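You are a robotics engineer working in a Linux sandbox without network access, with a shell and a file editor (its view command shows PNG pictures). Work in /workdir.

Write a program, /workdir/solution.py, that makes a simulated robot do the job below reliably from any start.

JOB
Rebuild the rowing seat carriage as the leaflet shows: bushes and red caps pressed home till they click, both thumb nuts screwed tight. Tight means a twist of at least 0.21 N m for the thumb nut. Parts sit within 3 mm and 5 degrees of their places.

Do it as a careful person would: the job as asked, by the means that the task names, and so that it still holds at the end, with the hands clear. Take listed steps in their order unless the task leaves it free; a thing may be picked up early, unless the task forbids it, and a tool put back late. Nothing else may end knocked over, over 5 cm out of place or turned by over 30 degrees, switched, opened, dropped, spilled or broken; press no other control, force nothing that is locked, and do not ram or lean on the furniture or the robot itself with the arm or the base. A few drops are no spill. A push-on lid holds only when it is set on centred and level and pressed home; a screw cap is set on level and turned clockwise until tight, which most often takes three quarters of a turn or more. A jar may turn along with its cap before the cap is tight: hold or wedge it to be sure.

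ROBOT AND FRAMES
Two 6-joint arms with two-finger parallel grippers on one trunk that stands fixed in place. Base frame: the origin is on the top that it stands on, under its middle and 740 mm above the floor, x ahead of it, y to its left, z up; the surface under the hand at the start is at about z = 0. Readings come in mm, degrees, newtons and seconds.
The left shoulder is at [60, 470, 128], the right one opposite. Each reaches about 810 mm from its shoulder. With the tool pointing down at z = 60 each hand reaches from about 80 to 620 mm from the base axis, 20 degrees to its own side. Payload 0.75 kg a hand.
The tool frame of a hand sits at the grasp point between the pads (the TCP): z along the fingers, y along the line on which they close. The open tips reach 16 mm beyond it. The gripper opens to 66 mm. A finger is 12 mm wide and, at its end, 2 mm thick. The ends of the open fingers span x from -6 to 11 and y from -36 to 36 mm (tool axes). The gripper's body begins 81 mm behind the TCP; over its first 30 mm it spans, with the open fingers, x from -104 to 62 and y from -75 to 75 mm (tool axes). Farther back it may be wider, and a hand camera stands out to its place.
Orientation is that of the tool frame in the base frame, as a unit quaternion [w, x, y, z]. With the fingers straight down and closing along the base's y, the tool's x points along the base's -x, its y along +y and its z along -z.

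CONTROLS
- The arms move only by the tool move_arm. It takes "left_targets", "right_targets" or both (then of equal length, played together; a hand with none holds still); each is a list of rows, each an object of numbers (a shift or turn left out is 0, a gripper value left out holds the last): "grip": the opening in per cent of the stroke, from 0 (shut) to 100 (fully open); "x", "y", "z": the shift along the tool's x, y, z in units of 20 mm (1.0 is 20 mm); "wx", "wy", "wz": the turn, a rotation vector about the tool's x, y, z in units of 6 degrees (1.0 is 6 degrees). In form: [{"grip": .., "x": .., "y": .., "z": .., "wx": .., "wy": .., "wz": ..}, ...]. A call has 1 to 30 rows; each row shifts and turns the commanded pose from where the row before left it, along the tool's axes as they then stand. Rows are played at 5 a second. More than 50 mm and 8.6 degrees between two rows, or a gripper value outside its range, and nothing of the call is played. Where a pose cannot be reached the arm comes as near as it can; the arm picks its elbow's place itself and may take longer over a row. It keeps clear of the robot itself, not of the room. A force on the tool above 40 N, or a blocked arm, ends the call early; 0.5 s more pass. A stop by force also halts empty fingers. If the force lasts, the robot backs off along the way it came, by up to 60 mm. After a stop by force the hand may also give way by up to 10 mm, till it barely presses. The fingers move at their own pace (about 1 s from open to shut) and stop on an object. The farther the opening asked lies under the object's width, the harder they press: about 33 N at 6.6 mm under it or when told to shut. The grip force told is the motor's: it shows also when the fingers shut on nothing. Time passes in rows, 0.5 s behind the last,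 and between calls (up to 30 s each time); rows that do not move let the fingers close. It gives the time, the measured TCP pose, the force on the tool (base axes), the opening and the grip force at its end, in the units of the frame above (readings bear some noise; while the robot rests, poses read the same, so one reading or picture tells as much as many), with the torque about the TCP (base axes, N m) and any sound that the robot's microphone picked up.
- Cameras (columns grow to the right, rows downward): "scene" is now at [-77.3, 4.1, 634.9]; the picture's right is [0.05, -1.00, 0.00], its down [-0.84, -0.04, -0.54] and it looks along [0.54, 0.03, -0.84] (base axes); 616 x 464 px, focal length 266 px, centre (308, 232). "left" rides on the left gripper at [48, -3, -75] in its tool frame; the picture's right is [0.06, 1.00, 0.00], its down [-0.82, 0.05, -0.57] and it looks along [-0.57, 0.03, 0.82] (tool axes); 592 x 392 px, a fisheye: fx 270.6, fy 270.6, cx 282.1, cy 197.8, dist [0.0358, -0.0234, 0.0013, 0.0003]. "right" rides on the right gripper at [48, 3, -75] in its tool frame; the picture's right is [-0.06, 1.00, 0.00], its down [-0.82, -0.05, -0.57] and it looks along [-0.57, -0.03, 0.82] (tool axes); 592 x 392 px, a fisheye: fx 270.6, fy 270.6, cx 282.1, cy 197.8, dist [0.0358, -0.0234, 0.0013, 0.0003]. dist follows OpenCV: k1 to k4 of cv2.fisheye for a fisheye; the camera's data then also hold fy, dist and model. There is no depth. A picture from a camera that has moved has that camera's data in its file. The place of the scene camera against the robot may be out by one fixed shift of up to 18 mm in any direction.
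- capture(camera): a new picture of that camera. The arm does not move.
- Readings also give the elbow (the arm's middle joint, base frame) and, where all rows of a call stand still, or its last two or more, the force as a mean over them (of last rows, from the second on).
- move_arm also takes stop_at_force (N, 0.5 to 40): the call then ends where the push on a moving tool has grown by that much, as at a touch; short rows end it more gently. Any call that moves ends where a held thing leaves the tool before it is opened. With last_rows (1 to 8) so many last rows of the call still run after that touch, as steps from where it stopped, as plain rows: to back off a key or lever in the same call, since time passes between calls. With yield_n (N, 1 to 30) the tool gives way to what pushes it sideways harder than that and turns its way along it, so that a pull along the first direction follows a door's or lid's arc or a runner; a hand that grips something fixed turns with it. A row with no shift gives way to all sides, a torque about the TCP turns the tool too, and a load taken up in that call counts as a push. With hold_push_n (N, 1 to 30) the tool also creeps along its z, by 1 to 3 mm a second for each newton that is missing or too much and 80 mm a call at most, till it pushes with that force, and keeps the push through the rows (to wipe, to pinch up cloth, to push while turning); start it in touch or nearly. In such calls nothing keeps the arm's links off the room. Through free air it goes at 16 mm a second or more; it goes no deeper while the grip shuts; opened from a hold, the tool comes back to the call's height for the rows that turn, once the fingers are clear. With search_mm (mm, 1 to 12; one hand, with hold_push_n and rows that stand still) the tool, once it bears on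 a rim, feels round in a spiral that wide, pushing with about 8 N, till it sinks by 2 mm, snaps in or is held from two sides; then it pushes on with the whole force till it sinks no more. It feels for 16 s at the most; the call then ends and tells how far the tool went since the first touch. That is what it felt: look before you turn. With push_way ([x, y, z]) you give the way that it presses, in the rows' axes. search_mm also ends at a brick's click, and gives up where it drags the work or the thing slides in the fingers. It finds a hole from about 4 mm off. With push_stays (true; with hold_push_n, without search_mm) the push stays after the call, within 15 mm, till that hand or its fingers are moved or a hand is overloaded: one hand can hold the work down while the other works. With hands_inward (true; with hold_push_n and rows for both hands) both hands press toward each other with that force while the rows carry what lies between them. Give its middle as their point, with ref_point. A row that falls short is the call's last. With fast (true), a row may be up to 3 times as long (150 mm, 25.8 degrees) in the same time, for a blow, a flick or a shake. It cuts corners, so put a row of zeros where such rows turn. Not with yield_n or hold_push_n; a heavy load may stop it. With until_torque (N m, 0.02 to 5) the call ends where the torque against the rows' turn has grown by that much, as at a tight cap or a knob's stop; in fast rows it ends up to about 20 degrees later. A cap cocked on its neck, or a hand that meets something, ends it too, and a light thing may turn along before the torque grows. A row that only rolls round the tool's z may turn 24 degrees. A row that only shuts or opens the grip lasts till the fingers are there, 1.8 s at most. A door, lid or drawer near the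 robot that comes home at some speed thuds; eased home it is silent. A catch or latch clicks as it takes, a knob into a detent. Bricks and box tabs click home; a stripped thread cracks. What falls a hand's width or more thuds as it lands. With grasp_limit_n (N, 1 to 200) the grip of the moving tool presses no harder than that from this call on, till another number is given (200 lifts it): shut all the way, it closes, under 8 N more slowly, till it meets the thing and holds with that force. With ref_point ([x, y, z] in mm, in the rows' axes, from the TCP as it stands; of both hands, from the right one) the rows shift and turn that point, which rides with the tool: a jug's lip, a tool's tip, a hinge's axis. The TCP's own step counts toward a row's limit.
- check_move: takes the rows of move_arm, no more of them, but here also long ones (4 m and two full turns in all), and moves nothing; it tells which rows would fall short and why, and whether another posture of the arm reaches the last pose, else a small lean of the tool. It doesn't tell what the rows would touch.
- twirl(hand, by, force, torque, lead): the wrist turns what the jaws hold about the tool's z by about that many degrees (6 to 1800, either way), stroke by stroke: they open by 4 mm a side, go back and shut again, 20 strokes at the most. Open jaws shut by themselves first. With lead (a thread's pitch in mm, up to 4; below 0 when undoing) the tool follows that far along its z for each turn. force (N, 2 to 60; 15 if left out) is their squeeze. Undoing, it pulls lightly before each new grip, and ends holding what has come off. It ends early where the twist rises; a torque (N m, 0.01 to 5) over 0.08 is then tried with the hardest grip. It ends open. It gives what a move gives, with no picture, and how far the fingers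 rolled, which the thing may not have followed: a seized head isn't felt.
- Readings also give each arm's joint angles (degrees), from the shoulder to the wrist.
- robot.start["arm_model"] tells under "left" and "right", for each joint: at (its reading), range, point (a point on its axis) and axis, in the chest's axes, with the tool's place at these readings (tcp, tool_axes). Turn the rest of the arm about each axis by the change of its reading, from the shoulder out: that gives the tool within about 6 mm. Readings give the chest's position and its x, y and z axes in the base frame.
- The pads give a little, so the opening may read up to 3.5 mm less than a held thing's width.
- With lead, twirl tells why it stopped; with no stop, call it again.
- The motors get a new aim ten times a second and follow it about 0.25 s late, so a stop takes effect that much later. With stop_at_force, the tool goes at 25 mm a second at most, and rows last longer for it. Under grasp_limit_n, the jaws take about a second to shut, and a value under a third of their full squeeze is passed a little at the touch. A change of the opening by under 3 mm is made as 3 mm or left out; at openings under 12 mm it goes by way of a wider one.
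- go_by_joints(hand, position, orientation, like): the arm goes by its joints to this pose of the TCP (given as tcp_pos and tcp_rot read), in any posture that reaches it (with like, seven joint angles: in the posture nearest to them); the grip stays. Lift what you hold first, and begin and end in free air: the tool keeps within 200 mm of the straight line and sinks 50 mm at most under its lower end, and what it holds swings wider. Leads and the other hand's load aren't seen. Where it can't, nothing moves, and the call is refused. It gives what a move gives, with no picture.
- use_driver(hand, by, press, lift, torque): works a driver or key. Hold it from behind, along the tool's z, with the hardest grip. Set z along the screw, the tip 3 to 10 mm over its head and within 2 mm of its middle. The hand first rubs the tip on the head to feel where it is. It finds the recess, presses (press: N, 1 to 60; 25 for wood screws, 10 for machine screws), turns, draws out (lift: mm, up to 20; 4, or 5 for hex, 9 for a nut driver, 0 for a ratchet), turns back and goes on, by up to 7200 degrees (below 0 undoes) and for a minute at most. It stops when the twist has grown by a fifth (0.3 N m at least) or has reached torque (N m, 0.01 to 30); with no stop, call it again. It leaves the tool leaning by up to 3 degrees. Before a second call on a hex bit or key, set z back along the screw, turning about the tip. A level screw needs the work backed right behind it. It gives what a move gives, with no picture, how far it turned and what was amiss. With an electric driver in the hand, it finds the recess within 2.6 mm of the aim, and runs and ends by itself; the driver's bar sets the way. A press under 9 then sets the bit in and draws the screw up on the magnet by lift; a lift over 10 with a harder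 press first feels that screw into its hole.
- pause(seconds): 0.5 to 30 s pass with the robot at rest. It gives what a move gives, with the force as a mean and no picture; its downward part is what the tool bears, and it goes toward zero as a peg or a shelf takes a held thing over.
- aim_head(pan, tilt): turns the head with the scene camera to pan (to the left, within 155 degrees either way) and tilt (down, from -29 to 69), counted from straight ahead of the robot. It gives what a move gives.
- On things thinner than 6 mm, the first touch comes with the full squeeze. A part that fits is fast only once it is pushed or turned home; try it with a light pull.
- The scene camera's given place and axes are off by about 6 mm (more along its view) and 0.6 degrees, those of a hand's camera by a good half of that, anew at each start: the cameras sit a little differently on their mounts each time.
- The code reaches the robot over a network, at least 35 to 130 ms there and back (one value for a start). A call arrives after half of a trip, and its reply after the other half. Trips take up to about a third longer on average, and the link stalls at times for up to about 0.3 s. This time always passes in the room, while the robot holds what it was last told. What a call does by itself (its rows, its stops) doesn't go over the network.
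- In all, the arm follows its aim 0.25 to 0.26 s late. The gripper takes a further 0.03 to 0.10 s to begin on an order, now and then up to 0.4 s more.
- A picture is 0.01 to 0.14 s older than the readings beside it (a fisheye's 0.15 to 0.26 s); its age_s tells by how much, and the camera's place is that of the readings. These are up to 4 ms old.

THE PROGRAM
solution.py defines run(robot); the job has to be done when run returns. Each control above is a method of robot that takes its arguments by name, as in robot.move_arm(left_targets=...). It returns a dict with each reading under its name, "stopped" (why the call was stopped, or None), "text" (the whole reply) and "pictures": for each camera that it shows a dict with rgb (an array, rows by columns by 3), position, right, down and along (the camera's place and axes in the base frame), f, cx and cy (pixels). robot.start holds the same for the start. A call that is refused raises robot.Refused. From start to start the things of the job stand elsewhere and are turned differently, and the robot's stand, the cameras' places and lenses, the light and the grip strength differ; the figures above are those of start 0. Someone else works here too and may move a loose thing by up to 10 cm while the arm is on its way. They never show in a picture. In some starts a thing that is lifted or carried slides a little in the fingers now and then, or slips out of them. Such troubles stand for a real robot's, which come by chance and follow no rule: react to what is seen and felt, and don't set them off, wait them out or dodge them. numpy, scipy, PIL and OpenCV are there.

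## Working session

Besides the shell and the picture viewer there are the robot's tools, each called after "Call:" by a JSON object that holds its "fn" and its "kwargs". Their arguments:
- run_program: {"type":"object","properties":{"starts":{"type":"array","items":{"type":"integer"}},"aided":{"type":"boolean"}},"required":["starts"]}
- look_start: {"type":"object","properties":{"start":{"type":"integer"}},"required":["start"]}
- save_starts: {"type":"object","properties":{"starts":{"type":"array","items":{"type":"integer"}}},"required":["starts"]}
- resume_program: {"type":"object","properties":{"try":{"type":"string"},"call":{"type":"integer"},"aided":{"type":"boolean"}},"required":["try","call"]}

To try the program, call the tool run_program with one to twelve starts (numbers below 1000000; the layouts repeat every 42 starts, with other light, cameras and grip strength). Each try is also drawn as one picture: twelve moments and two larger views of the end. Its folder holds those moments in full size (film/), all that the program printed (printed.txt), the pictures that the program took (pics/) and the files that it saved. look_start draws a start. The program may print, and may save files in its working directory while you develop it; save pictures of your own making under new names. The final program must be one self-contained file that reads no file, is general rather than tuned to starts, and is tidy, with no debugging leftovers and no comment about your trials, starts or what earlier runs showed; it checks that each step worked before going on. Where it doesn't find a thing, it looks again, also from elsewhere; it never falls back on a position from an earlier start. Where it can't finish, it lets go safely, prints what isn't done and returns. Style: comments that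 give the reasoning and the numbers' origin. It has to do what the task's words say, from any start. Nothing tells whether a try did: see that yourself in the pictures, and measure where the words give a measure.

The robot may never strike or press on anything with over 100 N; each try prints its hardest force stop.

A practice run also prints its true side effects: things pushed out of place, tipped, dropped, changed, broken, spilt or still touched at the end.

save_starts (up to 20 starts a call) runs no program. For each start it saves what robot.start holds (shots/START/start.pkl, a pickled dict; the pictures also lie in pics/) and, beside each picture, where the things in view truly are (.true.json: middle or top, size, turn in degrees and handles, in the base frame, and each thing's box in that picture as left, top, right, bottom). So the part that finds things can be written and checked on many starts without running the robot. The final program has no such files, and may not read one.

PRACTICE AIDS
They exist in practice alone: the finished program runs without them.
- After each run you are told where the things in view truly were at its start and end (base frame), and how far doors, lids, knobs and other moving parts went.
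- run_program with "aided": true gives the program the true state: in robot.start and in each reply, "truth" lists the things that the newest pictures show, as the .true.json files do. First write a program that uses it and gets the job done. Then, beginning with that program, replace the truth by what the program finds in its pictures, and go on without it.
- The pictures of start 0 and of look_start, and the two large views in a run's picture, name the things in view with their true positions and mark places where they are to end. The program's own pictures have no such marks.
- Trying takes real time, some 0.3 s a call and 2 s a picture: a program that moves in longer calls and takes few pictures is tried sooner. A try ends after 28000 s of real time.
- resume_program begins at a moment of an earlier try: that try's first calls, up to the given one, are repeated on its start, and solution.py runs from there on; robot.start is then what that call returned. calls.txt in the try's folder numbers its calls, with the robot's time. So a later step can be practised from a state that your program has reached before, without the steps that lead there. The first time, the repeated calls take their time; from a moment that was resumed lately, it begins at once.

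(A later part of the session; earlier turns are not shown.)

```bash
cd /workdir; cat src/10_base.py src/40_things.py src/45_parts.py src/47_plate.py
```

```text
"""Rebuild the rowing seat carriage as its leaflet shows."""
import re
from collections import namedtuple
from contextlib import suppress
from copy import copy
from functools import cache, cached_property
from itertools import combinations, product, repeat

import cv2
import numpy as np
from scipy.spatial.transform import Rotation

X, Y, Z = np.eye(3)


# ------------------------------------------------------------------ geometry
# Lengths are in mm and angles in degrees. A pose is a 4 x 4 matrix; a step is
# six numbers, a shift and a rotation vector, both in the parent's axes.

def turn(vector):
    return cv2.Rodrigues(np.radians(vector, dtype=float))[0]


def turn_of(axes):
    return np.degrees(cv2.Rodrigues(np.ascontiguousarray(axes))[0].ravel())


def pose(position=(0, 0, 0), axes=np.eye(3)):
    result = np.eye(4)
    result[:3, :3], result[:3, 3] = axes, position
    return result


def invert(place):
    return pose(-place[:3, 3] @ place[:3, :3], place[:3, :3].T)


def carry(place, points):
    return np.asarray(points, float) @ place[:3, :3].T + place[:3, 3]


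def nudge(place, step):
    return pose(place[:3, 3] + step[:3], turn(step[3:]) @ place[:3, :3])


def shifted(place, shift):
    return pose(place[:3, 3] + shift, place[:3, :3])


def step_to(goal, place):
    return np.r_[goal[:3, 3] - place[:3, 3], turn_of(goal[:3, :3] @ place[:3, :3].T)]


def length(vector):
    return np.linalg.norm(vector, axis=-1)


def unit(vector):
    return vector / (length(vector)[..., None] + 1e-12)


def heading(vector):
    return np.degrees(np.arctan2(vector[1], vector[0]))


def wrap(angle):
    return (angle + 180) % 360 - 180


def off_upright(axis):
    return np.degrees(np.arccos(np.clip(axis[2], -1, 1)))


def ramp(value, zero, one):
    return np.clip((value - zero) / (one - zero), 0, 1)


def spokes(count):
    """Level unit vectors, evenly spread round the circle."""
    angle = np.arange(count) * 2 * np.pi / count
    return np.c_[np.cos(angle), np.sin(angle), 0 * angle]


def slopes(place_of, state):
    """How the pose place_of(state) changes with each entry of the state."""
    here = place_of(state)
    return np.array([step_to(place_of(state + d), here) for d in 0.05 * np.eye(len(state))]).T / 0.05


class Trouble(Exception):
    """A step cannot be done as things stand."""


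# ------------------------------------------------------------------ shapes
# Each has a hull of points, and tells the signed distance of points given in its own axes.

class Box:
    def __init__(self, low, high):
        self.low, self.high = np.array(low, float), np.array(high, float)
        self.hull = np.array(list(product(*zip(self.low, self.high))))

    def distance(self, points):
        beyond = np.maximum(self.low - points, points - self.high)
        return length(np.maximum(beyond, 0)) + np.minimum(beyond.max(-1), 0)


class Post:
    def __init__(self, radius, height):
        self.radius, self.height = radius, height
        self.hull = np.vstack([radius * spokes(10) + z * Z for z in (0, height)])

    def distance(self, points):
        beyond = np.stack([length(points[..., :2]) - self.radius, abs(points[..., 2] - self.height / 2) - self.height / 2], -1)
        return length(np.maximum(beyond, 0)) + np.minimum(beyond.max(-1), 0)


# ------------------------------------------------------------------ the frame
# Sizes were measured in close pictures. The frame's axes: origin on the table under
# its middle, x toward the side of the thick axles, y along its length.

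DECK = 28.0                                     # top of the frame's plate
DECK_HALF = np.array([59.6, 95.6])              # where grey meets the tray's wood
TRAY_HALF = np.array([73.0, 109.0])
# Below the height "smooth" nothing on a pin can catch a part.
Pin = namedtuple("Pin", "x y radius top smooth")
AXLES = [Pin(13.5, side * 70.0, 6.0, 101.5, 87.0) for side in (1, -1)]
THIN_PINS = [Pin(-36.5, side * 36.0, 4.0, 104.5, 99.0) for side in (1, -1)]
ALL_PINS = Pin(0.0, 0.0, 0.0, 104.5, 98.0)      # the side plate goes over all four at once


def rectangle(half, height):
    corners = np.array([[1, 1], [-1, 1], [-1, -1], [1, -1], [1, 1]]) * half
    return joined([straight([*a, height], [*b, height], [*unit(a + b), 0]) for a, b in zip(corners, corners[1:])])


DECK_EDGES = rectangle(DECK_HALF, DECK)

# The part of the table that the arms can reach, as a grid of 4 mm cells.
CELL = 4.0
CORNER = np.array([-120.0, -640.0])
GROUND = np.stack(np.meshgrid(*map(np.arange, CORNER, [760, 640], [CELL] * 2), [0.0], indexing="ij"), -1)[:, :, 0]
FROM_SHOULDER = np.hypot(GROUND[..., 0] - 60, abs(GROUND[..., 1]) - 470)
UNDER_ARMS = (FROM_SHOULDER < 112) | ((GROUND[..., 0] < 30) & (abs(GROUND[..., 1]) > 390))    # their feet and clamps
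IN_REACH = (FROM_SHOULDER < 730) & ~UNDER_ARMS


def cells_of(points):
    cells = np.clip(((points[..., :2] - CORNER) / CELL).round().astype(int), 0, np.array(GROUND.shape[:2]) - 1)
    return cells[..., 0], cells[..., 1]


def greyness(view):
    return ramp(-view.tones[..., :2].sum(-1), 0.12, 0.3)


def brownness(view):
    return ramp(view.tones[..., 0], 0.04, 0.14) * ramp(view.tones[..., 1], -0.1, 0)


def best_rectangle(layers, yaws):
    """Place and yaw of the best match of (map, half size, rim only, weight) layers on the grid."""
    offsets = np.stack(np.mgrid[-35:36, -35:36], -1) * CELL
    best = -np.inf, None, None
    for yaw in yaws:
        local, score = abs(offsets @ turn(Z * yaw)[:2, :2]), 0
        for image, half, rim, weight in layers:
            inside = (half - local).min(-1)
            kernel = ((inside > 0) & (inside < (rim or np.inf))).astype(np.float32)
            score = score + weight * cv2.filter2D(image, -1, kernel / kernel.sum(), borderType=cv2.BORDER_CONSTANT)
        cell = np.unravel_index(score.argmax(), score.shape)
        if score[cell] > best[0]:
            best = score[cell], GROUND[cell][:2], yaw
    return best


def spot_frame(view):
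    """Rough place and yaw of the frame: a grey plate in a brown rim. None if there is none."""
    pixels = view.project(GROUND + Z * DECK)
    grey, brown = sample(greyness(view), pixels), sample(brownness(view), pixels)
    score, place, yaw = best_rectangle([(grey, DECK_HALF, 0, 1), (brown - grey, TRAY_HALF, 13, 1)], range(-90, 90, 6))
    return np.r_[place, yaw] if score > 1.0 else None


# ------------------------------------------------------------------ the round parts

class Kind(Post):
    """A kind of round part. Its axes: origin in the middle of its underside, z up its bore.

    profile lists (radius, height) from within the bore, over the underside, up the outside and in over the top.
    holds tells how high the fingertips take it when it stands upright and, unless both ends are alike,
    upside down. side is how far its axis is off upright when it lies, flutes the depth of a knob's eight hollows.
    """

    burden = 1.0    # the factor by which its weight adds to an arm's sag

    def __init__(self, name, tint, holds, profile, side=90.0, flutes=0.0):
        self.name, self.tint, self.holds, self.side, self.flutes = name, tint, holds, side, flutes
        self.profile = np.array(profile, float)
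        super().__init__(*self.profile.max(0))
        self.outside = self.profile[self.profile[:, 1].argmin() + 1:self.profile[:, 1].argmax() + 1]
        self.reversible = len(holds) == 1
        self.widths = 2 * (self.outside[:, 0].min() + 0.8), 2 * self.radius
        self.opening = 2 * self.radius + 12     # of the fingers that are to take it
        self.mesh = self.fluted(self.profile[:, :1], spokes(48))[..., None] * spokes(48) + self.profile[:, None, 1:] * Z
        self.round_way = np.roll(self.mesh, -1, 1) - self.mesh
        self.rims = self.mesh + self.round_way / 2
        self.normals = unit(np.cross(self.round_way[1:] + self.round_way[:-1], np.diff(self.rims, axis=0)))

    def fluted(self, radius, points):
        """A radius of the profile, less the knob's hollow in the direction of these points."""
        wave = np.sin(4 * np.arctan2(points[..., 1], points[..., 0]))
        return radius - self.flutes * wave ** 2 * (radius > 10)

    def rise(self, axis):
        """How high its middle is above the surface on which it rests with this axis."""
        return (self.profile[:, 0] * length(axis[:2]) - (self.profile[:, 1] - self.height / 2) * axis[2]).max()

    def contains(self, points):
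        """Whether points lie well within the part's material."""
        radius = self.fluted(np.interp(points[..., 2], self.outside[:, 1], self.outside[:, 0], 0, 0), points)
        off_axis, off_middle = length(points[..., :2]), abs(points[..., 2] - self.height / 2)
        return (off_axis < radius - 0.2) & (off_axis > self.profile[-1, 0] + 0.3) & (off_middle < self.height / 2 - 0.9)

    def edges(self, place):
        """The outline and the dark mouth of the bore, for a camera in which the part has this pose."""
        eye = invert(place)[:3, 3]
        facing = ((eye - self.rims[:-1]) * self.normals).sum(-1) > 0
        folds = facing[:-1] != facing[1:]
        folds[0] = facing[1]
        if self.profile[-1, 0] > 0:
            folds[-1] = facing[-2]
        found = [Edges(self.rims[1:-1][folds], unit(self.round_way[1:-1][folds]),
                       (self.normals[:-1] + self.normals[1:])[folds])]
        for i, j in np.argwhere((facing != np.roll(facing, 1, 1)) & (np.diff(self.profile[:, 1]) > 3)[:, None]):
            found.append(straight(self.mesh[i, j], self.mesh[i + 1, j],
                                  self.normals[i, j] + self.normals[i, j - 1], 2.5, 1))
        edges = joined(found)
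        toward = edges.points[:, None] + np.geomspace(1, 60, 24)[:, None] * unit(eye - edges.points)[:, None]
        return Edges(*(part[~self.contains(toward).any(1)] for part in edges))


def bored(low_bore, outside, high_bore=0.0):
    """A profile from its outside and its bores; their mouths have a chamfer of 0.8 mm."""
    top = outside[-1][1]
    mouth = [(high_bore + 0.8, top), (high_bore, top - 0.8), (high_bore, top - 2)] if high_bore else [(0, top)]
    return [(low_bore, 2), (low_bore, 0.8), (low_bore + 0.8, 0), *outside, *mouth]


def tube(outer, bore, height):
    return bored(bore, [(outer - 0.8, 0), (outer, 0.8), (outer, height - 0.8), (outer - 0.8, height)], bore)


RING = Kind("spacer ring", "black", [1.5], tube(11, 6.5, 8))
SEAT_ROLLER = Kind("seat roller", "white", [28, 28],
                   bored(6.5, [(24.2, 0), (24.8, 0.8), (23, 6), (23, 44), (24.8, 49), (24.2, 49.7)], 9.9))
BUSH = Kind("bronze bush", "bronze", [9, 8.5],
            bored(6.5, [(8.2, 0), (9, 0.8), (9, 12), (13.3, 12.01), (14, 12.7), (14, 15.3), (13.3, 16)], 6.5), side=67)
GUIDE_ROLLER = Kind("guide roller", "blue", [7], tube(16, 4.5, 22))
SLEEVE = Kind("spacer sleeve", "black", [22], tube(8, 4.5, 40))
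NUT = Kind("thumb nut", "black", [13, 1.5],
           bored(3.4, [(8, 0), (8, 8.5), (15.35, 13.4), (15.35, 23.9), (14.2, 25)]), side=66, flutes=1.43)
CAP = Kind("push cap", "red", [4, 4], bored(4, [(9, 0), (9, 13.5), (6.5, 16)]))
KINDS = [RING, SEAT_ROLLER, BUSH, GUIDE_ROLLER, SLEEVE, NUT, CAP]


def likeness(view, tint):
    """From 0 to 1, how much each pixel has a part's colour."""
    red, yellow, light = cv2.split(view.tones)
    warm = red + yellow
    if tint == "grey":
        return greyness(view) * ramp(light, -1.3, -0.9)
    if tint == "blue":
        return ramp(-warm, 0.55, 0.95)
    if tint == "red":
        return ramp(red, 0.2, 0.45) * ramp(red - yellow, 0.2, 0.45)
    if tint == "bronze":
        return ramp(yellow + 0.3 * np.clip(-light, 0, 1), 0.2, 0.45) * ramp(yellow - red, -0.15, 0)
    if tint == "white":
        return ramp(0.2 * light - warm, 0.1, 0.25) * ramp(light, -0.55, -0.2) * ramp(-warm, 1.0, 0.8)
    return ramp(-light - 0.6 * np.clip(warm, -0.5, 0.5), 0.35, 0.75) * ramp(abs(warm + 0.15), 0.75, 0.55)


def match(view, like, kind, middles, axis=Z):
    """How well a part would fit the picture at each of these places: its colour within, and not without."""
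    sight = middles - view.pose[:3, 3]
    # The margin is a pixel, or the change in size that 8 mm of error in range would make.
    margin = np.maximum(1.1 * length(sight) / view.focal[0], 1 + 8 * kind.radius / length(sight) / 2)[:, None, None]
    across = unit(np.cross(sight, axis + 1e-3 * X))
    ways = (spokes(14)[:, :1] * across[:, None] + spokes(14)[:, 1:2] * np.cross(across, unit(sight))[:, None])
    along = ways @ axis
    radial = ways - along[..., None] * axis
    profile = kind.outside - [0, kind.height / 2]
    extreme = profile[(length(radial)[..., None] * profile[:, 0] + along[..., None] * profile[:, 1]).argmax(-1)]
    rim = extreme[..., :1] * unit(radial) + extreme[..., 1:] * axis
    rim, ways = (np.hstack([a, (a + np.roll(a, 1, 1)) / 2]) for a in (rim, ways))
    inner, outer, around = (view.project(middles[:, None] + rim + k * margin * ways) for k in (-1, 1, 3))
    seen = sample(view.usable, inner) * sample(view.usable, outer)
    contrast = ((sample(like, inner) - sample(like, outer)) * seen).sum(1) / np.maximum(seen.sum(1), 20)
    # Parts rest on the table or the frame; their drawings in the leaflet and the things in the rack do not.
    return contrast * np.maximum(ramp(sample(view.table, around).mean(1), 0, 0.4), middles[:, 2] > DECK)


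def spot(view, kind, ground, attitudes, least=0.35):
    """Parts of this kind that rest on the ground points with one of these sets of axes, as (score, pose)."""
    like = likeness(view, kind.tint)
    rough = cv2.dilate(like * view.usable, np.ones((5, 5)))
    rises = [kind.rise(axes[:, 2]) * Z for axes in attitudes]
    probes = view.project(ground[:, None] + 0.8 * kind.height * Z + 0.7 * kind.radius * spokes(4))
    likely = sample(rough, probes).mean(1) > 0.5
    if len(attitudes) > 1:
        likely |= sample(rough, view.project(ground + rises[-1])) > 0.5
    # The leaflet, the floor and the robot are large patches of white or black; no part lies in the midst of one.
    wide = view.project(ground[:, None] + rises[0] + (kind.radius + kind.height / 2 + 8) * spokes(8))
    ground = ground[likely & (sample(like, wide).mean(1) < 0.6)]
    if not len(ground):
        return []
    scores = np.hstack([[match(view, like, kind, chunk + rise, axes[:, 2]) for axes, rise in zip(attitudes, rises)]
                        for chunk in np.array_split(ground, len(ground) // 2000 + 1)])
    fine = np.stack(np.meshgrid(*[np.arange(-3, 3.1, 0.75)] * 2, [0]), -1).reshape(-1, 3)
    found = []
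    while scores.max() > 0.5 * least and len(found) < 8:
        near = length(ground - ground[scores.max(0).argmax()]) < 1.2 * kind.radius + 8
        options = []
        for row in {0, *np.argsort(-scores[:, near].max(1))[:4]}:
            axes, middles = attitudes[row], ground[near][scores[row, near].argmax()] + rises[row] + fine
            refined = match(view, like, kind, middles, axes[:, 2])
            options.append((refined.max(), pose(middles[refined.argmax()] - axes[:, 2] * kind.height / 2, axes)))
        found.append(max(options, key=lambda option: option[0]))
        scores[:, near] = -1
    return [(score, place) for score, place in found if score > least]


def hub_shown(view, place):
    """For a nut at this pose: 1 if its bright steel hub is seen, -1 if it should be but is not, else 0."""
    if unit(carry(invert(place), view.pose[:3, 3]))[2] > -0.6:
        return 0
    hub, knob = (np.median(sample(view.tones[..., 2], view.project(carry(place, radius * spokes(16) + height * Z))))
                 for radius, height in ((6, 0), (12.5, 11.5)))
    return 1 if hub > knob + 0.5 else -1


def fit_part(view, eye, part, spread, pivot=None, reaches=(7, 5, 3, 2)):
    """Refine a part's pose for a camera at the pose eye. Gives the pose and the share of its edges that fit.

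    The pose is uncertain by this spread of steps, which turn about the pivot or else the part's middle.
    """
    kind, centre = part.kind, pose(part.middle if pivot is None else pivot)
    held = invert(centre) @ part.place
    mean, cov = np.zeros(6), np.diag(np.square(spread, dtype=float))
    # A knob's flutes repeat every 45 degrees, so it is tried at three turns.
    turns = [np.r_[0, 0, 0, yaw * part.axis] for yaw in ((0, -15, 15) if kind.flutes else (0,))]

    def place_of(step):
        return invert(eye) @ nudge(centre, step) @ held

    def best_from(start):
        return max((fit_edges(view, kind.edges, place_of, mean, cov, (*reaches[2:], 1.5), state=start + step)
                    for step in turns), key=merit)

    def merit(fit):
        return fit.share - 0.01 * np.square(fit.state / (np.array(spread) + 0.1)).sum()

    fit = best_from(mean)
    if fit.share < 0.8:
        start = search_edges(view, kind.edges(place_of(mean)), place_of, mean, cov, likeness(view, kind.tint), reaches)
        fit = max(fit, best_from(start), key=merit)
    keep("part", view, eye=eye, kind=kind.name, place=part.place, spread=spread, pivot=pivot, result=eye @ place_of(fit.state), share=fit.share)  #DEV
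    return eye @ place_of(fit.state), fit.share * min(fit.count / 20, 1)


# ------------------------------------------------------------------ the side plate

class Plate:
    """The side plate. Its axes: origin in the middle of its underside, x toward the flange, y along its length."""

    name, tint, flutes, burden = "side plate", "grey", 0, 1.45
    half = np.array([59.0, 95.0])
    thickness, height, hole = 4.0, 22.0, 4.4
    widths, opening = (thickness, thickness), 17.0

    def __init__(self):
        self.boxes = [Box([*-self.half, 0], [*self.half, self.thickness]),
                      Box([self.half[0] - self.thickness, -self.half[1], 0], [*self.half, self.height])]
        sheet = np.array(list(product(np.linspace(-1, 1, 7), np.linspace(-1, 1, 11), [0]))) * [*self.half, 0]
        self.hull = np.vstack([sheet, sheet[-11:] + self.height * Z])

    def distance(self, points):
        return np.minimum(*(box.distance(points) for box in self.boxes))

    def edges(self, place):
        """The outline and the holes, for a camera in which the plate has this pose."""
        eye, ring = invert(place)[:3, 3], spokes(14)
        found = [Edges([pin.x, pin.y, self.thickness] + self.hole * ring, np.cross(Z, ring), -ring)
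                 for pin in AXLES + THIN_PINS]
        for box in self.boxes:
            for start, end in combinations(box.hull, 2):
                # Of the two faces that meet in an edge of the outline, one is seen and one is not.
                faces = np.where(start == box.high, 1, -1) * (start == end)
                if abs(faces).sum() == 2 and ((eye - start) * faces > 0).sum() == 1 and length(end - start) > 5:
                    found.append(straight(start, end, faces, 6, 3.5))
        edges = joined(found)
        hidden = np.zeros(len(edges.points), bool)
        for box in self.boxes:
            entry, leave = np.sort([(end - edges.points) / (eye - edges.points + 1e-9) for end in (box.low, box.high)], 0)
            hidden |= np.maximum(entry.max(1), 0.002) < leave.min(1)
        return Edges(*(part[~hidden] for part in edges))


PLATE = Plate()
# Seen only from afar, the plate may have its flange on either side and lean on something.
ROUGH_PLATE = Box([*-PLATE.half - 8, -10], [*PLATE.half + 8, 45])


def spot_plate(view, where):
    """Rough place and yaw of a grey sheet with wood all round it, within the cells 'where'. None if there is none."""
    pixels = view.project(GROUND + 12 * Z)
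    grey = sample(likeness(view, PLATE.tint) * view.usable, pixels) * where
    wood = sample(np.maximum(view.table, brownness(view)) * view.usable, pixels)
    score, place, yaw = best_rectangle([(grey - wood, PLATE.half, 0, 1), (wood - grey, PLATE.half + 18, 16, 1)],
                                       range(-90, 90, 6))
    return pose([*place, 9], turn(Z * yaw)) if score > 0.6 else None
```

```bash
cd /workdir; cat src/50_room.py src/60_hand.py | head -400
```

```text
# ------------------------------------------------------------------ what stands where

class Part:
    """A part, its pose, and how well it last matched a picture."""

    def __init__(self, kind, place, score=1.0, close=False):
        self.kind, self.place, self.score = kind, place, score
        self.close = close          # whether a hand's camera has just seen it
        self.sure = score > 0.68    # whether it has ever matched as only real parts do
        self.ends_known = False     # whether it is certain which end is its top

    @property
    def middle(self):
        return carry(self.place, Z * self.kind.height / 2)

    @property
    def axis(self):
        return self.place[:3, 2]

    @property
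    def lies(self):
        return abs(self.axis[2]) < 0.8

    @property
    def shape(self):
        return ROUGH_PLATE if self.kind is PLATE and not self.close else self.kind

    def continues(self, old):
        """Take over what is known from an earlier sight of this part."""
        self.sure |= old.sure
        if old.ends_known and abs(self.axis @ old.axis) > 0.85:
            self.place, self.ends_known = self.place if self.axis @ old.axis > 0 else self.end_for_end(), True

    def end_for_end(self):
        """The pose of a round part that rests in the same place with its ends swapped."""
        axes = turn(180 * (Z if self.lies else self.place[:3, 0])) @ self.place[:3, :3]
        return pose(self.middle - axes[:, 2] * self.kind.height / 2, axes)


class Room:
    """The loose parts, the work so far, and a map of how high anything else on the table may be."""

    LEVEL = 5.0
    CEILING = 300.0
    # The robot's own body, with the 8 mm by which it keeps clear of itself: the scene camera's mast,
    # which leans back over the table, and the feet of the arms.
    BODY = [(pose(), Post(51, 45)), (pose(), Post(38, 95)), (pose([8, 0, 0], turn(Y * -8)), Post(27, 620)),
            *((pose([60, y, 0]), foot) for y in (470, -470) for foot in (Post(110, 78), Post(52, 160)))]

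    def __init__(self, belief):
        self.belief = belief
        self.fitted = []        # Parts, in the frame's axes
        self.upset = set()      # the kinds of which a part may have fallen over
        self.unseen = np.ones(GROUND.shape[:2], bool)       # the cells where no view has shown the table
        self.clutter = np.zeros(GROUND.shape[:2], bool)     # the large patches of them: leaflets and racks
        self.clear()

    def clear(self):
        self.loose = []         # Parts, in the base's axes
        self.heights = np.full(GROUND.shape[:2], self.CEILING)
        self.field = None

    @property
    def lid(self):
        """The side plate once it is fitted, else None."""
        return next((part for part in self.fitted if part.kind is PLATE), None)

    def on_frame(self, skip=None):
        """Pose and shape of the pins and the parts that show on them, but for one pin with its stack."""
        floor = self.lid.place[2, 3] if self.lid else DECK
        things = [(pose([pin.x, pin.y, floor]), Post(pin.radius, pin.top - floor)) for pin in AXLES + THIN_PINS]
        things += [(part.place, part.kind) for part in self.fitted if part is not self.lid and part.place[2, 3] >= floor]
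        return [(self.belief.frame() @ place, shape) for place, shape in things
                if not isinstance(skip, Pin) or length(place[:2, 3] - skip[:2]) > 1]

    def things(self, skip=None):
        """Pose and shape of all that has a model, but for one loose part or one pin. Doubtful parts are left to the map."""
        frame = self.belief.frame()
        things = [*self.BODY, (frame, Box([*-TRAY_HALF, 0], [*TRAY_HALF, DECK])), *self.on_frame(skip)]
        if self.lid:
            things += [(frame, Box([*-PLATE.half, 0], [*PLATE.half, self.lid.place[2, 3]])), (frame @ self.lid.place, PLATE)]
        return things + [(part.place, part.shape) for part in self.loose if part is not skip and part.sure]

    @staticmethod
    def silhouettes(view, things):
        """For each of these things, pixels whose hull it fills. What reaches right up to the lens is left out."""
        hulls = [carry(place, shape.hull) for place, shape in things]
        return [view.project((points[:, None] + points) / 2).reshape(-1, 2) for points in hulls
                if (carry(invert(view.pose), points)[:, 2] > 30).all()]

    def carve(self, view, reach=np.inf, doubt=3):
        """Lower the map wherever this view sees the table through the air above a cell.

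        doubt is how far, in pixels, the view's aim may be off.
        """
        table = (cv2.GaussianBlur(view.table, (0, 0), 0.8) > 0.4).astype(np.uint8)
        if self.field is None:
            self.clear_beyond_table(view, table)
        # What has a model of its own is not mapped.
        for pixels in self.silhouettes(view, self.things()):
            hull = cv2.convexHull(pixels.astype(np.int32))
            cv2.fillConvexPoly(table, hull, 1)
            cv2.polylines(table, [hull], True, 1, 2 * doubt + 4)
        table = cv2.morphologyEx(table, cv2.MORPH_CLOSE, np.ones((3, 3)))
        table = cv2.erode(table * view.usable, disc(doubt))
        cells = np.nonzero((self.heights > 0) & (length(GROUND - view.pose[:3, 3]) < reach))
        points, heights = GROUND[cells], self.heights[cells]
        for level in np.arange(0, min(self.CEILING, view.pose[2, 3] - 20), self.LEVEL):
            open_cells = np.flatnonzero(heights > level)
            if len(open_cells):
                heights[open_cells[sample(table, view.project(points[open_cells] + Z * level)) > 0.5]] = level
        self.heights[cells] = heights
        if self.field is None:
            self.lean_leaflet()
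        self.find_clutter()
        layers = [np.full(self.heights.shape, 99, np.float32)]
        for level in np.arange(0, self.CEILING + 1, self.LEVEL):
            free = (self.heights <= level).astype(np.uint8)
            outside, inside = (np.minimum(cv2.distanceTransform(mask, cv2.DIST_L2, 3), 25) for mask in (free, 1 - free))
            aside = CELL * (outside - inside)
            layers.append(np.minimum(np.clip(aside, -20, 99), np.maximum(layers[-1], -self.LEVEL) + self.LEVEL))
        self.field = np.array(layers[1:])

    def clear_beyond_table(self, view, table):
        """The floor and the wall are no obstacles, though they do not look like the table."""
        top = cv2.morphologyEx((sample(table, view.project(GROUND)) > 0).astype(np.uint8), cv2.MORPH_OPEN, np.ones((7, 7)))
        cv2.fillConvexPoly(top, cv2.convexHull(cv2.findNonZero(top)), 1)
        self.top = cv2.erode(top, np.ones((11, 11)), borderValue=1) > 0
        self.heights[~self.top] = 0

    def lean_leaflet(self):
        """The leaflet behind the frame leans back by 30 degrees, which no view from the front can show."""
        offset = GROUND - self.belief.frame()[:3, 3]
        tall = (self.heights > 100) & (offset[..., 0] > TRAY_HALF[0]) & (abs(offset[..., 1]) < 300)
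        self.heights[tall] = np.minimum(self.heights, 5 + 2 * CELL * np.cumsum(tall, 0))[tall]

    def find_clutter(self):
        """The largest part with its shadow covers some 8000 square mm of the table; the other job's rack, twice that."""
        self.unseen &= (self.heights > 0) | ~self.top
        solid = cv2.morphologyEx((self.unseen & self.top).astype(np.uint8), cv2.MORPH_OPEN, disc(3))
        _, labels, sizes, _ = cv2.connectedComponentsWithStats(solid)
        self.clutter = (sizes[labels, cv2.CC_STAT_AREA] * CELL ** 2 > 10000) & (solid > 0)

    def clearance(self, points, skip=None):
        """Distance of each point from everything but the table, up to 40 mm."""
        levels = np.clip(points[..., 2] // self.LEVEL, 0, len(self.field) - 1).astype(int)
        above = np.maximum(points[..., 2] - self.CEILING, 0)
        least = np.minimum(self.field[(levels, *cells_of(points))] + above, 40)
        low, high = points.reshape(-1, 3).min(0) - 40, points.reshape(-1, 3).max(0) + 40
        for place, shape in self.things(skip):
            hull = carry(place, shape.hull)
            if (hull.max(0) > low).all() and (hull.min(0) < high).all():
                least = np.minimum(least, shape.distance(carry(invert(place), points)))
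        return least

    def on_table(self, points):
        """Whether points lie well within the table's edge, and not in the clutter."""
        return (self.top & IN_REACH & ~self.clutter)[cells_of(points)]

    def spare(self, kind):
        return (1 if kind is PLATE else 2) - sum(part.kind is kind for part in self.fitted)

    def find_parts(self, view, reach):
        """The loose round parts that this view shows within reach of the camera."""
        eye = view.pose[:3, 3]
        ground = GROUND[(length(GROUND - eye) < reach) & IN_REACH]
        on_tray = (abs(carry(invert(self.belief.frame()), ground)[:, :2]) < TRAY_HALF - 4).all(1)
        ground[on_tray, 2] = self.lid.place[2, 3] + PLATE.thickness if self.lid else DECK
        view = view.without(self.silhouettes(view, self.on_frame()))
        found = []
        for kind in filter(self.spare, KINDS):
            attitudes, where = [np.eye(3)], ~on_tray
            if kind in self.upset:
                # The outline tells a part's ends apart only where they differ in width.
                attitudes += [turn(Y * 180)] * (kind.side < 90)
                attitudes += [turn(Z * yaw) @ turn(Y * kind.side) for yaw in range(0, 360 if kind.side < 90 else 180, 15)]
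                where = slice(None)
            for score, place in spot(view, kind, ground[where], attitudes):
                # A match in the clutter is most likely a drawing, or belongs to the other job.
                score *= 0.55 if self.clutter[cells_of(place[:3, 3])] else 1
                found.append(Part(kind, place, score, length(place[:3, 3] - eye) < 230))
        # Of two matches in one place, or on one spot of the picture, the better one holds.
        seen, rest = [], view.without([])
        for part in sorted(found, key=lambda part: -part.score):
            apart = all(length(part.middle[:2] - other.middle[:2]) > part.kind.radius + other.kind.radius for other in seen)
            if apart and sample(rest.usable - view.usable, view.project([part.middle]))[0] > -0.5:
                seen.append(part)
                rest.cover(view.project(carry(part.place, part.kind.hull)), 1)
        return seen

    def notice(self, view, reach=np.inf):
        """Bring the list of loose parts up to date. A part leaves it only for a better match, or for the bare table."""
        seen = self.find_parts(view, reach)
        plates = [part for part in self.loose if part.kind is PLATE]
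        known = []
        for old in (part for part in self.loose if part.kind is not PLATE):
            old.close = False
            rivals = [part for part in seen
                      if length(part.middle[:2] - old.middle[:2]) < (30 if part.kind is old.kind else 18)]
            again = next((part for part in rivals if part.kind is old.kind), None)
            around = old.middle + np.vstack([radius * spokes(8) for radius in (0.7 * old.kind.radius, old.kind.radius + 6)])
            if again:
                again.continues(old)
            elif sample(view.table, view.project(around)).mean() < 0.9 and all(part.score < old.score for part in rivals):
                known.append(old)
                seen = [part for part in seen if part not in rivals]
        self.loose = plates + seen + known


# ------------------------------------------------------------------ handling

class Hand(Arm):
    """An arm that keeps clear of the room while it looks, takes and puts down."""

    MARGIN = 18.0       # kept from everything on the way; fast moves stray by about 10 mm
    TOUCH = 8.0         # the force that tells a touch from the joints' friction
    TILTS = -40, 48     # with the fingertips on the table, a greater tilt brings a camera down on it

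    def __init__(self, robot, hand, room):
        super().__init__(robot, hand, room.belief)
        self.room = room
        self.origin = None      # the tool pose at which the held part was taken,
        self.as_taken = None    # and the part's pose in the tool's axes just then
        # High over its own side of the table, out of the way of the scene camera and the other arm.
        self.home = self.chain.angles(pose(self.chain.shoulder * [1, 1, 0] + [170, 0, 330], leaning(0)))

    @property
    def carried(self):
        """The held part, in the base's axes."""
        return Part(self.load.kind, self.tool() @ self.load.place)

    def shape(self, opening):
        points = gripper_points(round(opening))
        return points if self.load is None else np.vstack([points, carry(self.load.place, self.load.kind.hull)])

    def gap(self, angles, points, floor=0.0):
        """How near these tool points, or the forearm's underside, come to anything."""
        elbow, wrist, _ = self.chain.links(angles)
        points = np.vstack([carry(self.tool(angles), points), np.linspace(wrist, elbow, 10) - 35 * Z])
        return min(self.room.clearance(points).min(), points[:, 2].min() - floor)

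    def nearest(self, tool, like=0.0):
        """The joint readings for a true pose, or for the nearest one within reach, without a full turn from 'like'."""
        read = tool @ invert(self.tool(self.chain.angles(tool))) @ self.chain.pose(self.chain.angles(tool))
        angles = self.solve(shifted(tool, self.chain.drawn_in(read)))
        return np.clip(like + wrap(angles - like), self.chain.low, self.chain.high)

    def route(self, goal, points):
        """Stations on the way to these joint readings: up, across as low as is safe, and down."""
        far = max(length(self.tool(goal)[:3, 3] - self.tool()[:3, 3]) / 22, abs(goal - self.angles).max() / 9)
        times = np.linspace(0, 1, int(far) + 3)
        direct = self.angles + times[:, None] * (goal - self.angles)
        # On a long way the empty hand passes over the tallest part, since any of them may have been moved.
        floor = SEAT_ROLLER.height if self.load is None and len(times) > 6 else 0

        def station(index, lift, pull):
            tool, t = self.tool(direct[index]), times[index]
            inward = unit((self.chain.shoulder - tool[:3, 3]) * [1, 1, 0])
            return self.nearest(shifted(tool, lift * Z + pull * min(4 * t, 4 - 4 * t, 1) * inward), direct[index])

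        for pull in (0, 70, 140, 210):
            lifts = [next((lift for lift in range(0, 300, 15)
                           if self.gap(station(index, lift, pull), points, floor) >= self.MARGIN), None)
                     for index in range(1, len(times) - 1)]
            if None not in lifts:
                break
        else:
            raise Trouble("no free way for the arm")
        # Each height is reached a station early and left a station late, and the way never dips in between.
        lifts = np.array([0, 0, *lifts, 0, 0])
        lifts = np.maximum.reduce([lifts[:-2], lifts[1:-1], lifts[2:]])
        lifts = np.minimum(np.maximum.accumulate(lifts), np.maximum.accumulate(lifts[::-1])[::-1])
        way = [(0, lifts[0] / 2), *enumerate(lifts), (-1, lifts[-1] / 2)]
        return [station(index, lift, pull) for index, lift in way] + [goal]

    def travel(self, goal, opening=None):
        """Go to these joint readings through free air."""
        opening = opening if self.load is None else None
        if abs(goal - self.angles).max() < 1 and abs((opening or self.width) - self.width) < 3:
            return
        points = self.shape(max(opening or 0, self.width))
        if not self.sure and self.gap(self.angles, points) > 8:
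            self.jump(self.angles)
        if not self.swing(self.route(goal, points), opening=opening):
            raise Trouble(self.reading["stopped"])

    def rest(self):
        self.travel(self.home)

    def settle(self, goal, tolerance=0.6):
        """Go straight to a near pose, then set right by the wrist what the large joints have missed."""
        if not self.sure:
            self.jump(self.angles)
        aim, leans = goal, (1.0, 0.0)
        for _ in range(6):
            if not self.slide(aim, 8, leans):
                raise Trouble(self.reading["stopped"])
            miss = carry(goal, self.focus) - carry(self.tool(), self.focus)
            say("   settle", miss, step_to(goal, self.tool())[3:])  #DEV
            high_enough = abs(miss[2]) < 3.5
            if high_enough and length(miss[:2]) < tolerance:
                return
            aim, leans = shifted(goal, -miss[2] * high_enough * Z), (self.LEAN, self.LEAN)
            tolerance += 0.2
        if length(miss) > 8:
            raise Trouble("the arm does not get where it should")

    def raised(self, tool, height):
        """The pose from which the shoulder alone brings the tool down to this one."""
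        angles = self.solve(tool)
        angles[1] -= np.degrees(height / (500 * self.chain.levers(angles)[0]))
        return self.tool(angles)

    def reach(self, goal, enough, force=TOUCH):
        """Go straight toward a pose until something is touched. Gives the way left to go along the tool.

        The joints' friction can feign a touch or hold the arm short, so it goes on for as long
        as it gets any farther and more than 'enough' is left.
        """
        left = np.inf
        for _ in range(6):
            self.slide(goal, pace=5, stop_at_force=force)
            miss = carry(goal, self.focus) - carry(self.tool(), self.focus)
            left, before = miss @ goal[:3, 2], left
            say("   reach", miss, step_to(goal, self.tool())[3:], self.reading[self.hand + "_force"], (self.reading["stopped"] or "")[:5], *[l for l in self.reading["text"].splitlines() if "heard" in l])  #DEV
            self.check_load()
            if self.clicked or left < enough or left > before - 1:
                break
        return left

    def withdraw(self, distance):
        """Back off along the fingers, or straight up with a load."""
        tool = self.tool()
        goal = self.nearest(shifted(tool, distance * (-tool[:3, 2] if self.load is None else Z)), self.angles)
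        if not self.slide(self.tool(goal)):
            raise Trouble(self.reading["stopped"])

    def awkwardness(self, tool, points, skip=None, back=(0, 15, 40)):
        """A cost for working at this pose, from the joints' limits and the room left round the gripper."""
        line = [shifted(tool, -distance * tool[:3, 2]) for distance in back]
        angles = [self.solve(line[0], 1), self.solve(line[-1], 1)]
        slack = min(map(self.chain.slack, angles))
        barred = any(length(step_to(tool, other) * [0.4, 0.4, 0.2, 1, 1, 1]) < 28 for other in self.barred)
        if slack < 1 or barred or abs(angles[0][5] - angles[1][5]) > 90:
            return np.inf
        gap = self.room.clearance(np.array([carry(place, points) for place in line]), skip).min()
        roll = abs(angles[0][5]) / 300 + abs(angles[0][5] - self.angles[5]) / 500
        return 2 * ramp(slack, 14, 0) ** 2 + roll + (max(12 - gap, 0) / 5) ** 2

    # -------------------------------------------------------------- looking

    def look(self):
        """A picture in which the held part, too, is marked as hiding the room."""
        view = self.picture()
        if self.load is not None:
            self.see_load(view)
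            view.cover(view.pixels(carry(invert(self.mount()) @ self.load.place, self.load.kind.hull)))
        return view

    def look_from(self, tool, opening=STROKE):
        """Take a picture from this tool pose or, to be safe, from farther back along the fingers or higher up."""
        points, best = self.shape(opening), (np.inf, None)
        for shift in [*np.outer(range(0, 250, 15), -tool[:3, 2]), *np.outer(range(15, 400, 15), Z)]:
            if length(shift) < best[0]:
                angles = self.nearest(shifted(tool, shift))
                gap = self.gap(angles, points)
                # Beside something tall no height gives the full margin, and a third of it has to do.
                cost = length(shift) + 8 * max(self.MARGIN - gap, 0)
                best = (cost, angles) if gap > self.MARGIN / 3 and cost < best[0] else best
        if best[1] is not None:
            self.travel(best[1], opening)
        return self.look()

    def look_down(self, point, height, aside=0.0):
        """A picture of a point's surroundings from above. The camera sees best a little ahead of the fingers."""
        axes = leaning(heading(point - self.chain.shoulder) + aside)
        return self.look_from(pose(point + axes @ [0.2 * height, 0, -height], axes))

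    def see_load(self, view):
        """Learn how the part sits in the fingers; it can slide along them and turn about their closing line."""
        self.check_load()
        load, pivot = self.load, pose([PAD_X, 0, TIP - 5])
        # The plate's weight also twists it in the pads, and a knob turns until two of its ribs lie on each.
        spread = np.array([1.5, 0.3, 1.5, 3 if load.kind is PLATE else 0.5, 1.3, 6 if load.kind.flutes else 0.4])
        held = invert(pivot) @ self.as_taken
        squared = Part(load.kind, nudge(pivot, step_to(load.place @ invert(held), pivot) * (spread > 1)) @ held)
        place, share = fit_part(view, self.mount(), squared, spread, pivot[:3, 3])
        # A larger slide is believed only if it fits clearly better.
        for scale, reaches in (([2, 1, 2, 1.5, 4, 1], (7, 5, 3, 2)), ([3.5, 1, 3.5, 3, 12, 1], (20, 12, 5, 3, 2))):
            if share < 0.78:
                wider = fit_part(view, self.mount(), squared, spread * scale, pivot[:3, 3], reaches)
                place, share = wider if wider[1] > share + 0.12 else (place, share)
        say("   load", load.kind.name, share, place[:3, 3], place[:3, 2] * 57.3, self.width)  #DEV
        if share > 0.45:
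            load.place, load.close = place, True
        elif load.kind is PLATE and not load.close:
            raise Trouble("the side plate is not seen in the fingers")
```

```bash
cd /workdir; sed -n 190,350p src/60_hand.py
```

```text
            raise Trouble("the side plate is not seen in the fingers")

    def see_frame(self, view):
        """Refine the belief from the outline of the frame, or of the side plate on it. True if it was seen."""
        belief, lid = self.belief, self.room.lid
        view = view.without(self.room.silhouettes(view, self.room.on_frame()))
        edges_of, strength = (PLATE.edges, any_change) if lid else (lambda _: DECK_EDGES, to_wood)

        def place_of(state):
            return invert(self.camera(state)) @ belief.frame(state) @ (lid.place if lid else pose())

        start = search_edges(view, edges_of(place_of(belief.mean)), place_of, belief.mean, belief.cov, greyness(view))
        fit = max((fit_edges(view, edges_of, place_of, belief.mean, belief.cov, (4, 2.5, 1.5), strength, state)
                   for state in (start, belief.mean)), key=lambda fit: fit.share)
        before = invert(belief.frame()) @ self.tool()  #DEV
        keep("frame", view, eye=view.pose, result=invert(place_of(fit.state)), share=fit.share)  #DEV
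        if fit.share > 0.55:
            belief.mean, belief.cov = fit.state, fit.cov
        say("   frame", self.hand, fit.share, fit.count, step_to(invert(belief.frame()) @ self.tool(), before))  #DEV
        return fit.share > 0.55

    def get_bearings(self):
        """Look at the frame from several postures, which shows the errors of the joints."""
        seen = 0
        for yaw, tilt in ((0, 0), (-45, 10), (45, 25)):
            middle = carry(self.belief.frame(), DECK * Z)
            for more in range(0, 45, 5):
                axes = leaning(heading(middle - self.chain.shoulder) + yaw, tilt + more)
                tool = pose(middle - (150 + more) * axes[:, 2], axes)
                if self.chain.slack(self.solve(tool)) > 3:
                    break
            self.belief.loosen("frame", [0.2, 0.2, 0.1])
            seen += self.see_frame(self.look_from(tool))
        if seen < 2:
            raise Trouble(f"the {self.hand} hand's camera does not find the frame")

    # -------------------------------------------------------------- taking and putting down

    @staticmethod
    def grasp(part, yaw, tilt):
        """The tool pose that takes a round part across its axis, or the side plate by the middle of its flange."""
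        kind = part.kind
        if kind is PLATE:
            axes = leaning(yaw, tilt)
            flange = [kind.half[0] - kind.thickness / 2, 0, kind.thickness + 7.5]
            return part.place @ pose(flange - axes @ [PAD_X, 0, TIP - 5], axes)
        hold = kind.holds[0 if part.lies or part.axis[2] > 0 else -1]
        depth = min((kind.height - hold) / 2, 5)
        # A part that lies is taken by its middle, unless one end is the wider.
        off_middle = (hold + depth - kind.height / 2) * (part.axis * (kind.side < 90) if part.lies else Z)
        if kind.flutes and not part.lies:
            yaw -= (yaw - heading(part.place[:3, 0]) + 22.5) % 45 - 22.5
        axes = leaning(yaw, tilt)
        # A nut is taken on the wrist's axis, about which it will be turned.
        tool = pose(part.middle + off_middle - axes @ [0 if kind.flutes else PAD_X, 0, TIP - depth], axes)
        lowest = carry(tool, finger_corners(0, 1)[:4])[:, 2].min()
        return shifted(tool, max(part.middle[2] - kind.rise(part.axis) + 1.5 - lowest, 0) * Z)

    @staticmethod
    def above(part, tool, gap):
        """The tool drawn back along the fingers until their tips are this far above the part's top."""
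        top = carry(part.place, part.kind.hull)[:, 2].max()
        return shifted(tool, (top + gap - carry(tool, TIP * Z)[2]) / tool[2, 2] * tool[:3, 2])

    @staticmethod
    def skew(kind, axis):
        """The tool's tilt at which a part stands upright that has this axis in the tool's axes."""
        tilt = heading([-axis[2], -axis[0]])
        return wrap(2 * tilt) / 2 if kind.reversible else tilt

    def grasp_cost(self, part, yaw, tilt):
        """A part taken askew has to be stood up and taken again; one taken upside down, to be laid down before that."""
        if part.kind is PLATE:
            return abs(tilt) / 8
        skew = self.skew(part.kind, part.axis @ leaning(yaw, tilt))
        # A part that falls up to 7 degrees short of upright rights itself when it is let go.
        beyond = max(self.TILTS[0] - skew, skew - self.TILTS[1]) - 7
        if beyond < 0:
            return 3 * (abs(skew) > 6) + abs(skew) / 20 + (part.lies and tilt > 24)
        return 16 + tilt / 50 if beyond < 90 else np.inf

    def best_grasp(self, part, limit=np.inf):
        """Cost, yaw and tilt of the least awkward grasp, if it costs less than the limit."""
        if part.kind is PLATE:
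            yaws = [90, -90]
        elif part.lies:
            yaws = heading(part.axis) + np.array([0, 180])
        else:
            yaws = heading(part.middle - self.chain.shoulder) + np.arange(-165, 166, 15)
        points, best = gripper_points(round(part.kind.opening)), (limit, None, None)
        for cost, *grasp in sorted((self.grasp_cost(part, yaw, tilt), yaw, tilt)
                                   for yaw in yaws for tilt in (0, 12, -12, 24, -24, 36, *self.TILTS)):
            if cost >= best[0]:
                break
            cost += self.awkwardness(self.grasp(part, *grasp), points, part)
            if cost < best[0]:
                best = cost, *grasp
        return best

    def grip(self, opening):
        self.play([{"grip": float(np.clip(100 * opening / STROKE, 0, 100))}])

    def holds(self, kind):
        """Whether the fingers are as far apart as this kind of part keeps them; the pads give by up to 3.5 mm."""
        return self.width > max(kind.widths[0] - 5, 1.5) and "left the tool" not in (self.reading["stopped"] or "")

    def check_load(self):
        if self.load is not None and not self.holds(self.load.kind):
            raise Trouble(f"the {self.load.kind.name} has slipped from the fingers")

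    def take(self, part, tool):
        """Close the fingers on a part from a pose close above it."""
        self.settle(self.above(part, tool, 7), 1.5)
        if self.reach(tool, 3) > 4:
            raise Trouble(f"the fingers met something above the {part.kind.name}")
        self.grip(0)
        say("   grip", self.width, self.reading[self.hand + "_grip_force"], self.reading[self.hand + "_force"])  #DEV
        if not self.holds(part.kind) or self.width > part.kind.widths[1] + 2:
            self.grip(part.kind.opening)
            raise Trouble(f"the fingers missed the {part.kind.name}")
        # Closing centres the part between the pads and squares it to them.
        miss = step_to(invert(self.tool()) @ tool, pose()) * [1, 0, 1, 0, 1, 0]
        self.origin, self.as_taken = tool, nudge(pose(), miss) @ invert(tool) @ part.place
        self.load = Part(part.kind, self.as_taken)

    def let_go(self):
        """Open the fingers and draw them back over the part's top."""
        part, self.load = self.carried, None
        self.grip(self.width + 11)
        self.withdraw(length(self.above(part, self.tool(), 22)[:3, 3] - self.tool()[:3, 3]))

    def setting_down(self, foot, yaw):
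        """The tool pose, with this heading, in which the held part stands on a point or, if it cannot, lies there."""
        load = self.load
        tilt = self.skew(load.kind, load.axis)
        if not self.TILTS[0] - 15 < tilt < self.TILTS[1] + 15:
            tilt -= 90 * np.sign(tilt)
        axes = leaning(yaw, np.clip(tilt, *self.TILTS))
        return pose(foot + load.kind.rise(axes @ load.axis) * Z - axes @ load.middle, axes)

    def as_left(self, tool):
        """The held part as it will rest when it is let go at this tool pose."""
        part = Part(self.load.kind, tool @ self.load.place)
        part.ends_known = part.lies     # the ends of one that stands are easily told again
        axes = turn(Z * heading(part.axis)) @ turn(Y * part.kind.side * part.lies)
        middle = part.middle * [1, 1, 0] + part.kind.rise(axes[:, 2]) * Z
        part.place = pose(middle - axes[:, 2] * part.kind.height / 2, axes)
        return part

    def put_down(self, foot, yaw):
        self.travel(self.solve(self.setting_down(foot + 25 * Z, yaw)))
        self.look()
        if self.reach(self.setting_down(foot - 8 * Z, yaw), 10, force=5) > 16:
            raise Trouble(f"something is in the way of the {self.load.kind.name}")
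        self.room.loose.append(self.as_left(self.tool()))
        self.let_go()

    def put_back(self):
        self.travel(self.nearest(shifted(self.origin, 50 * Z)))
        self.reach(shifted(self.origin, -5 * Z), 7, force=5)
        self.let_go()
```

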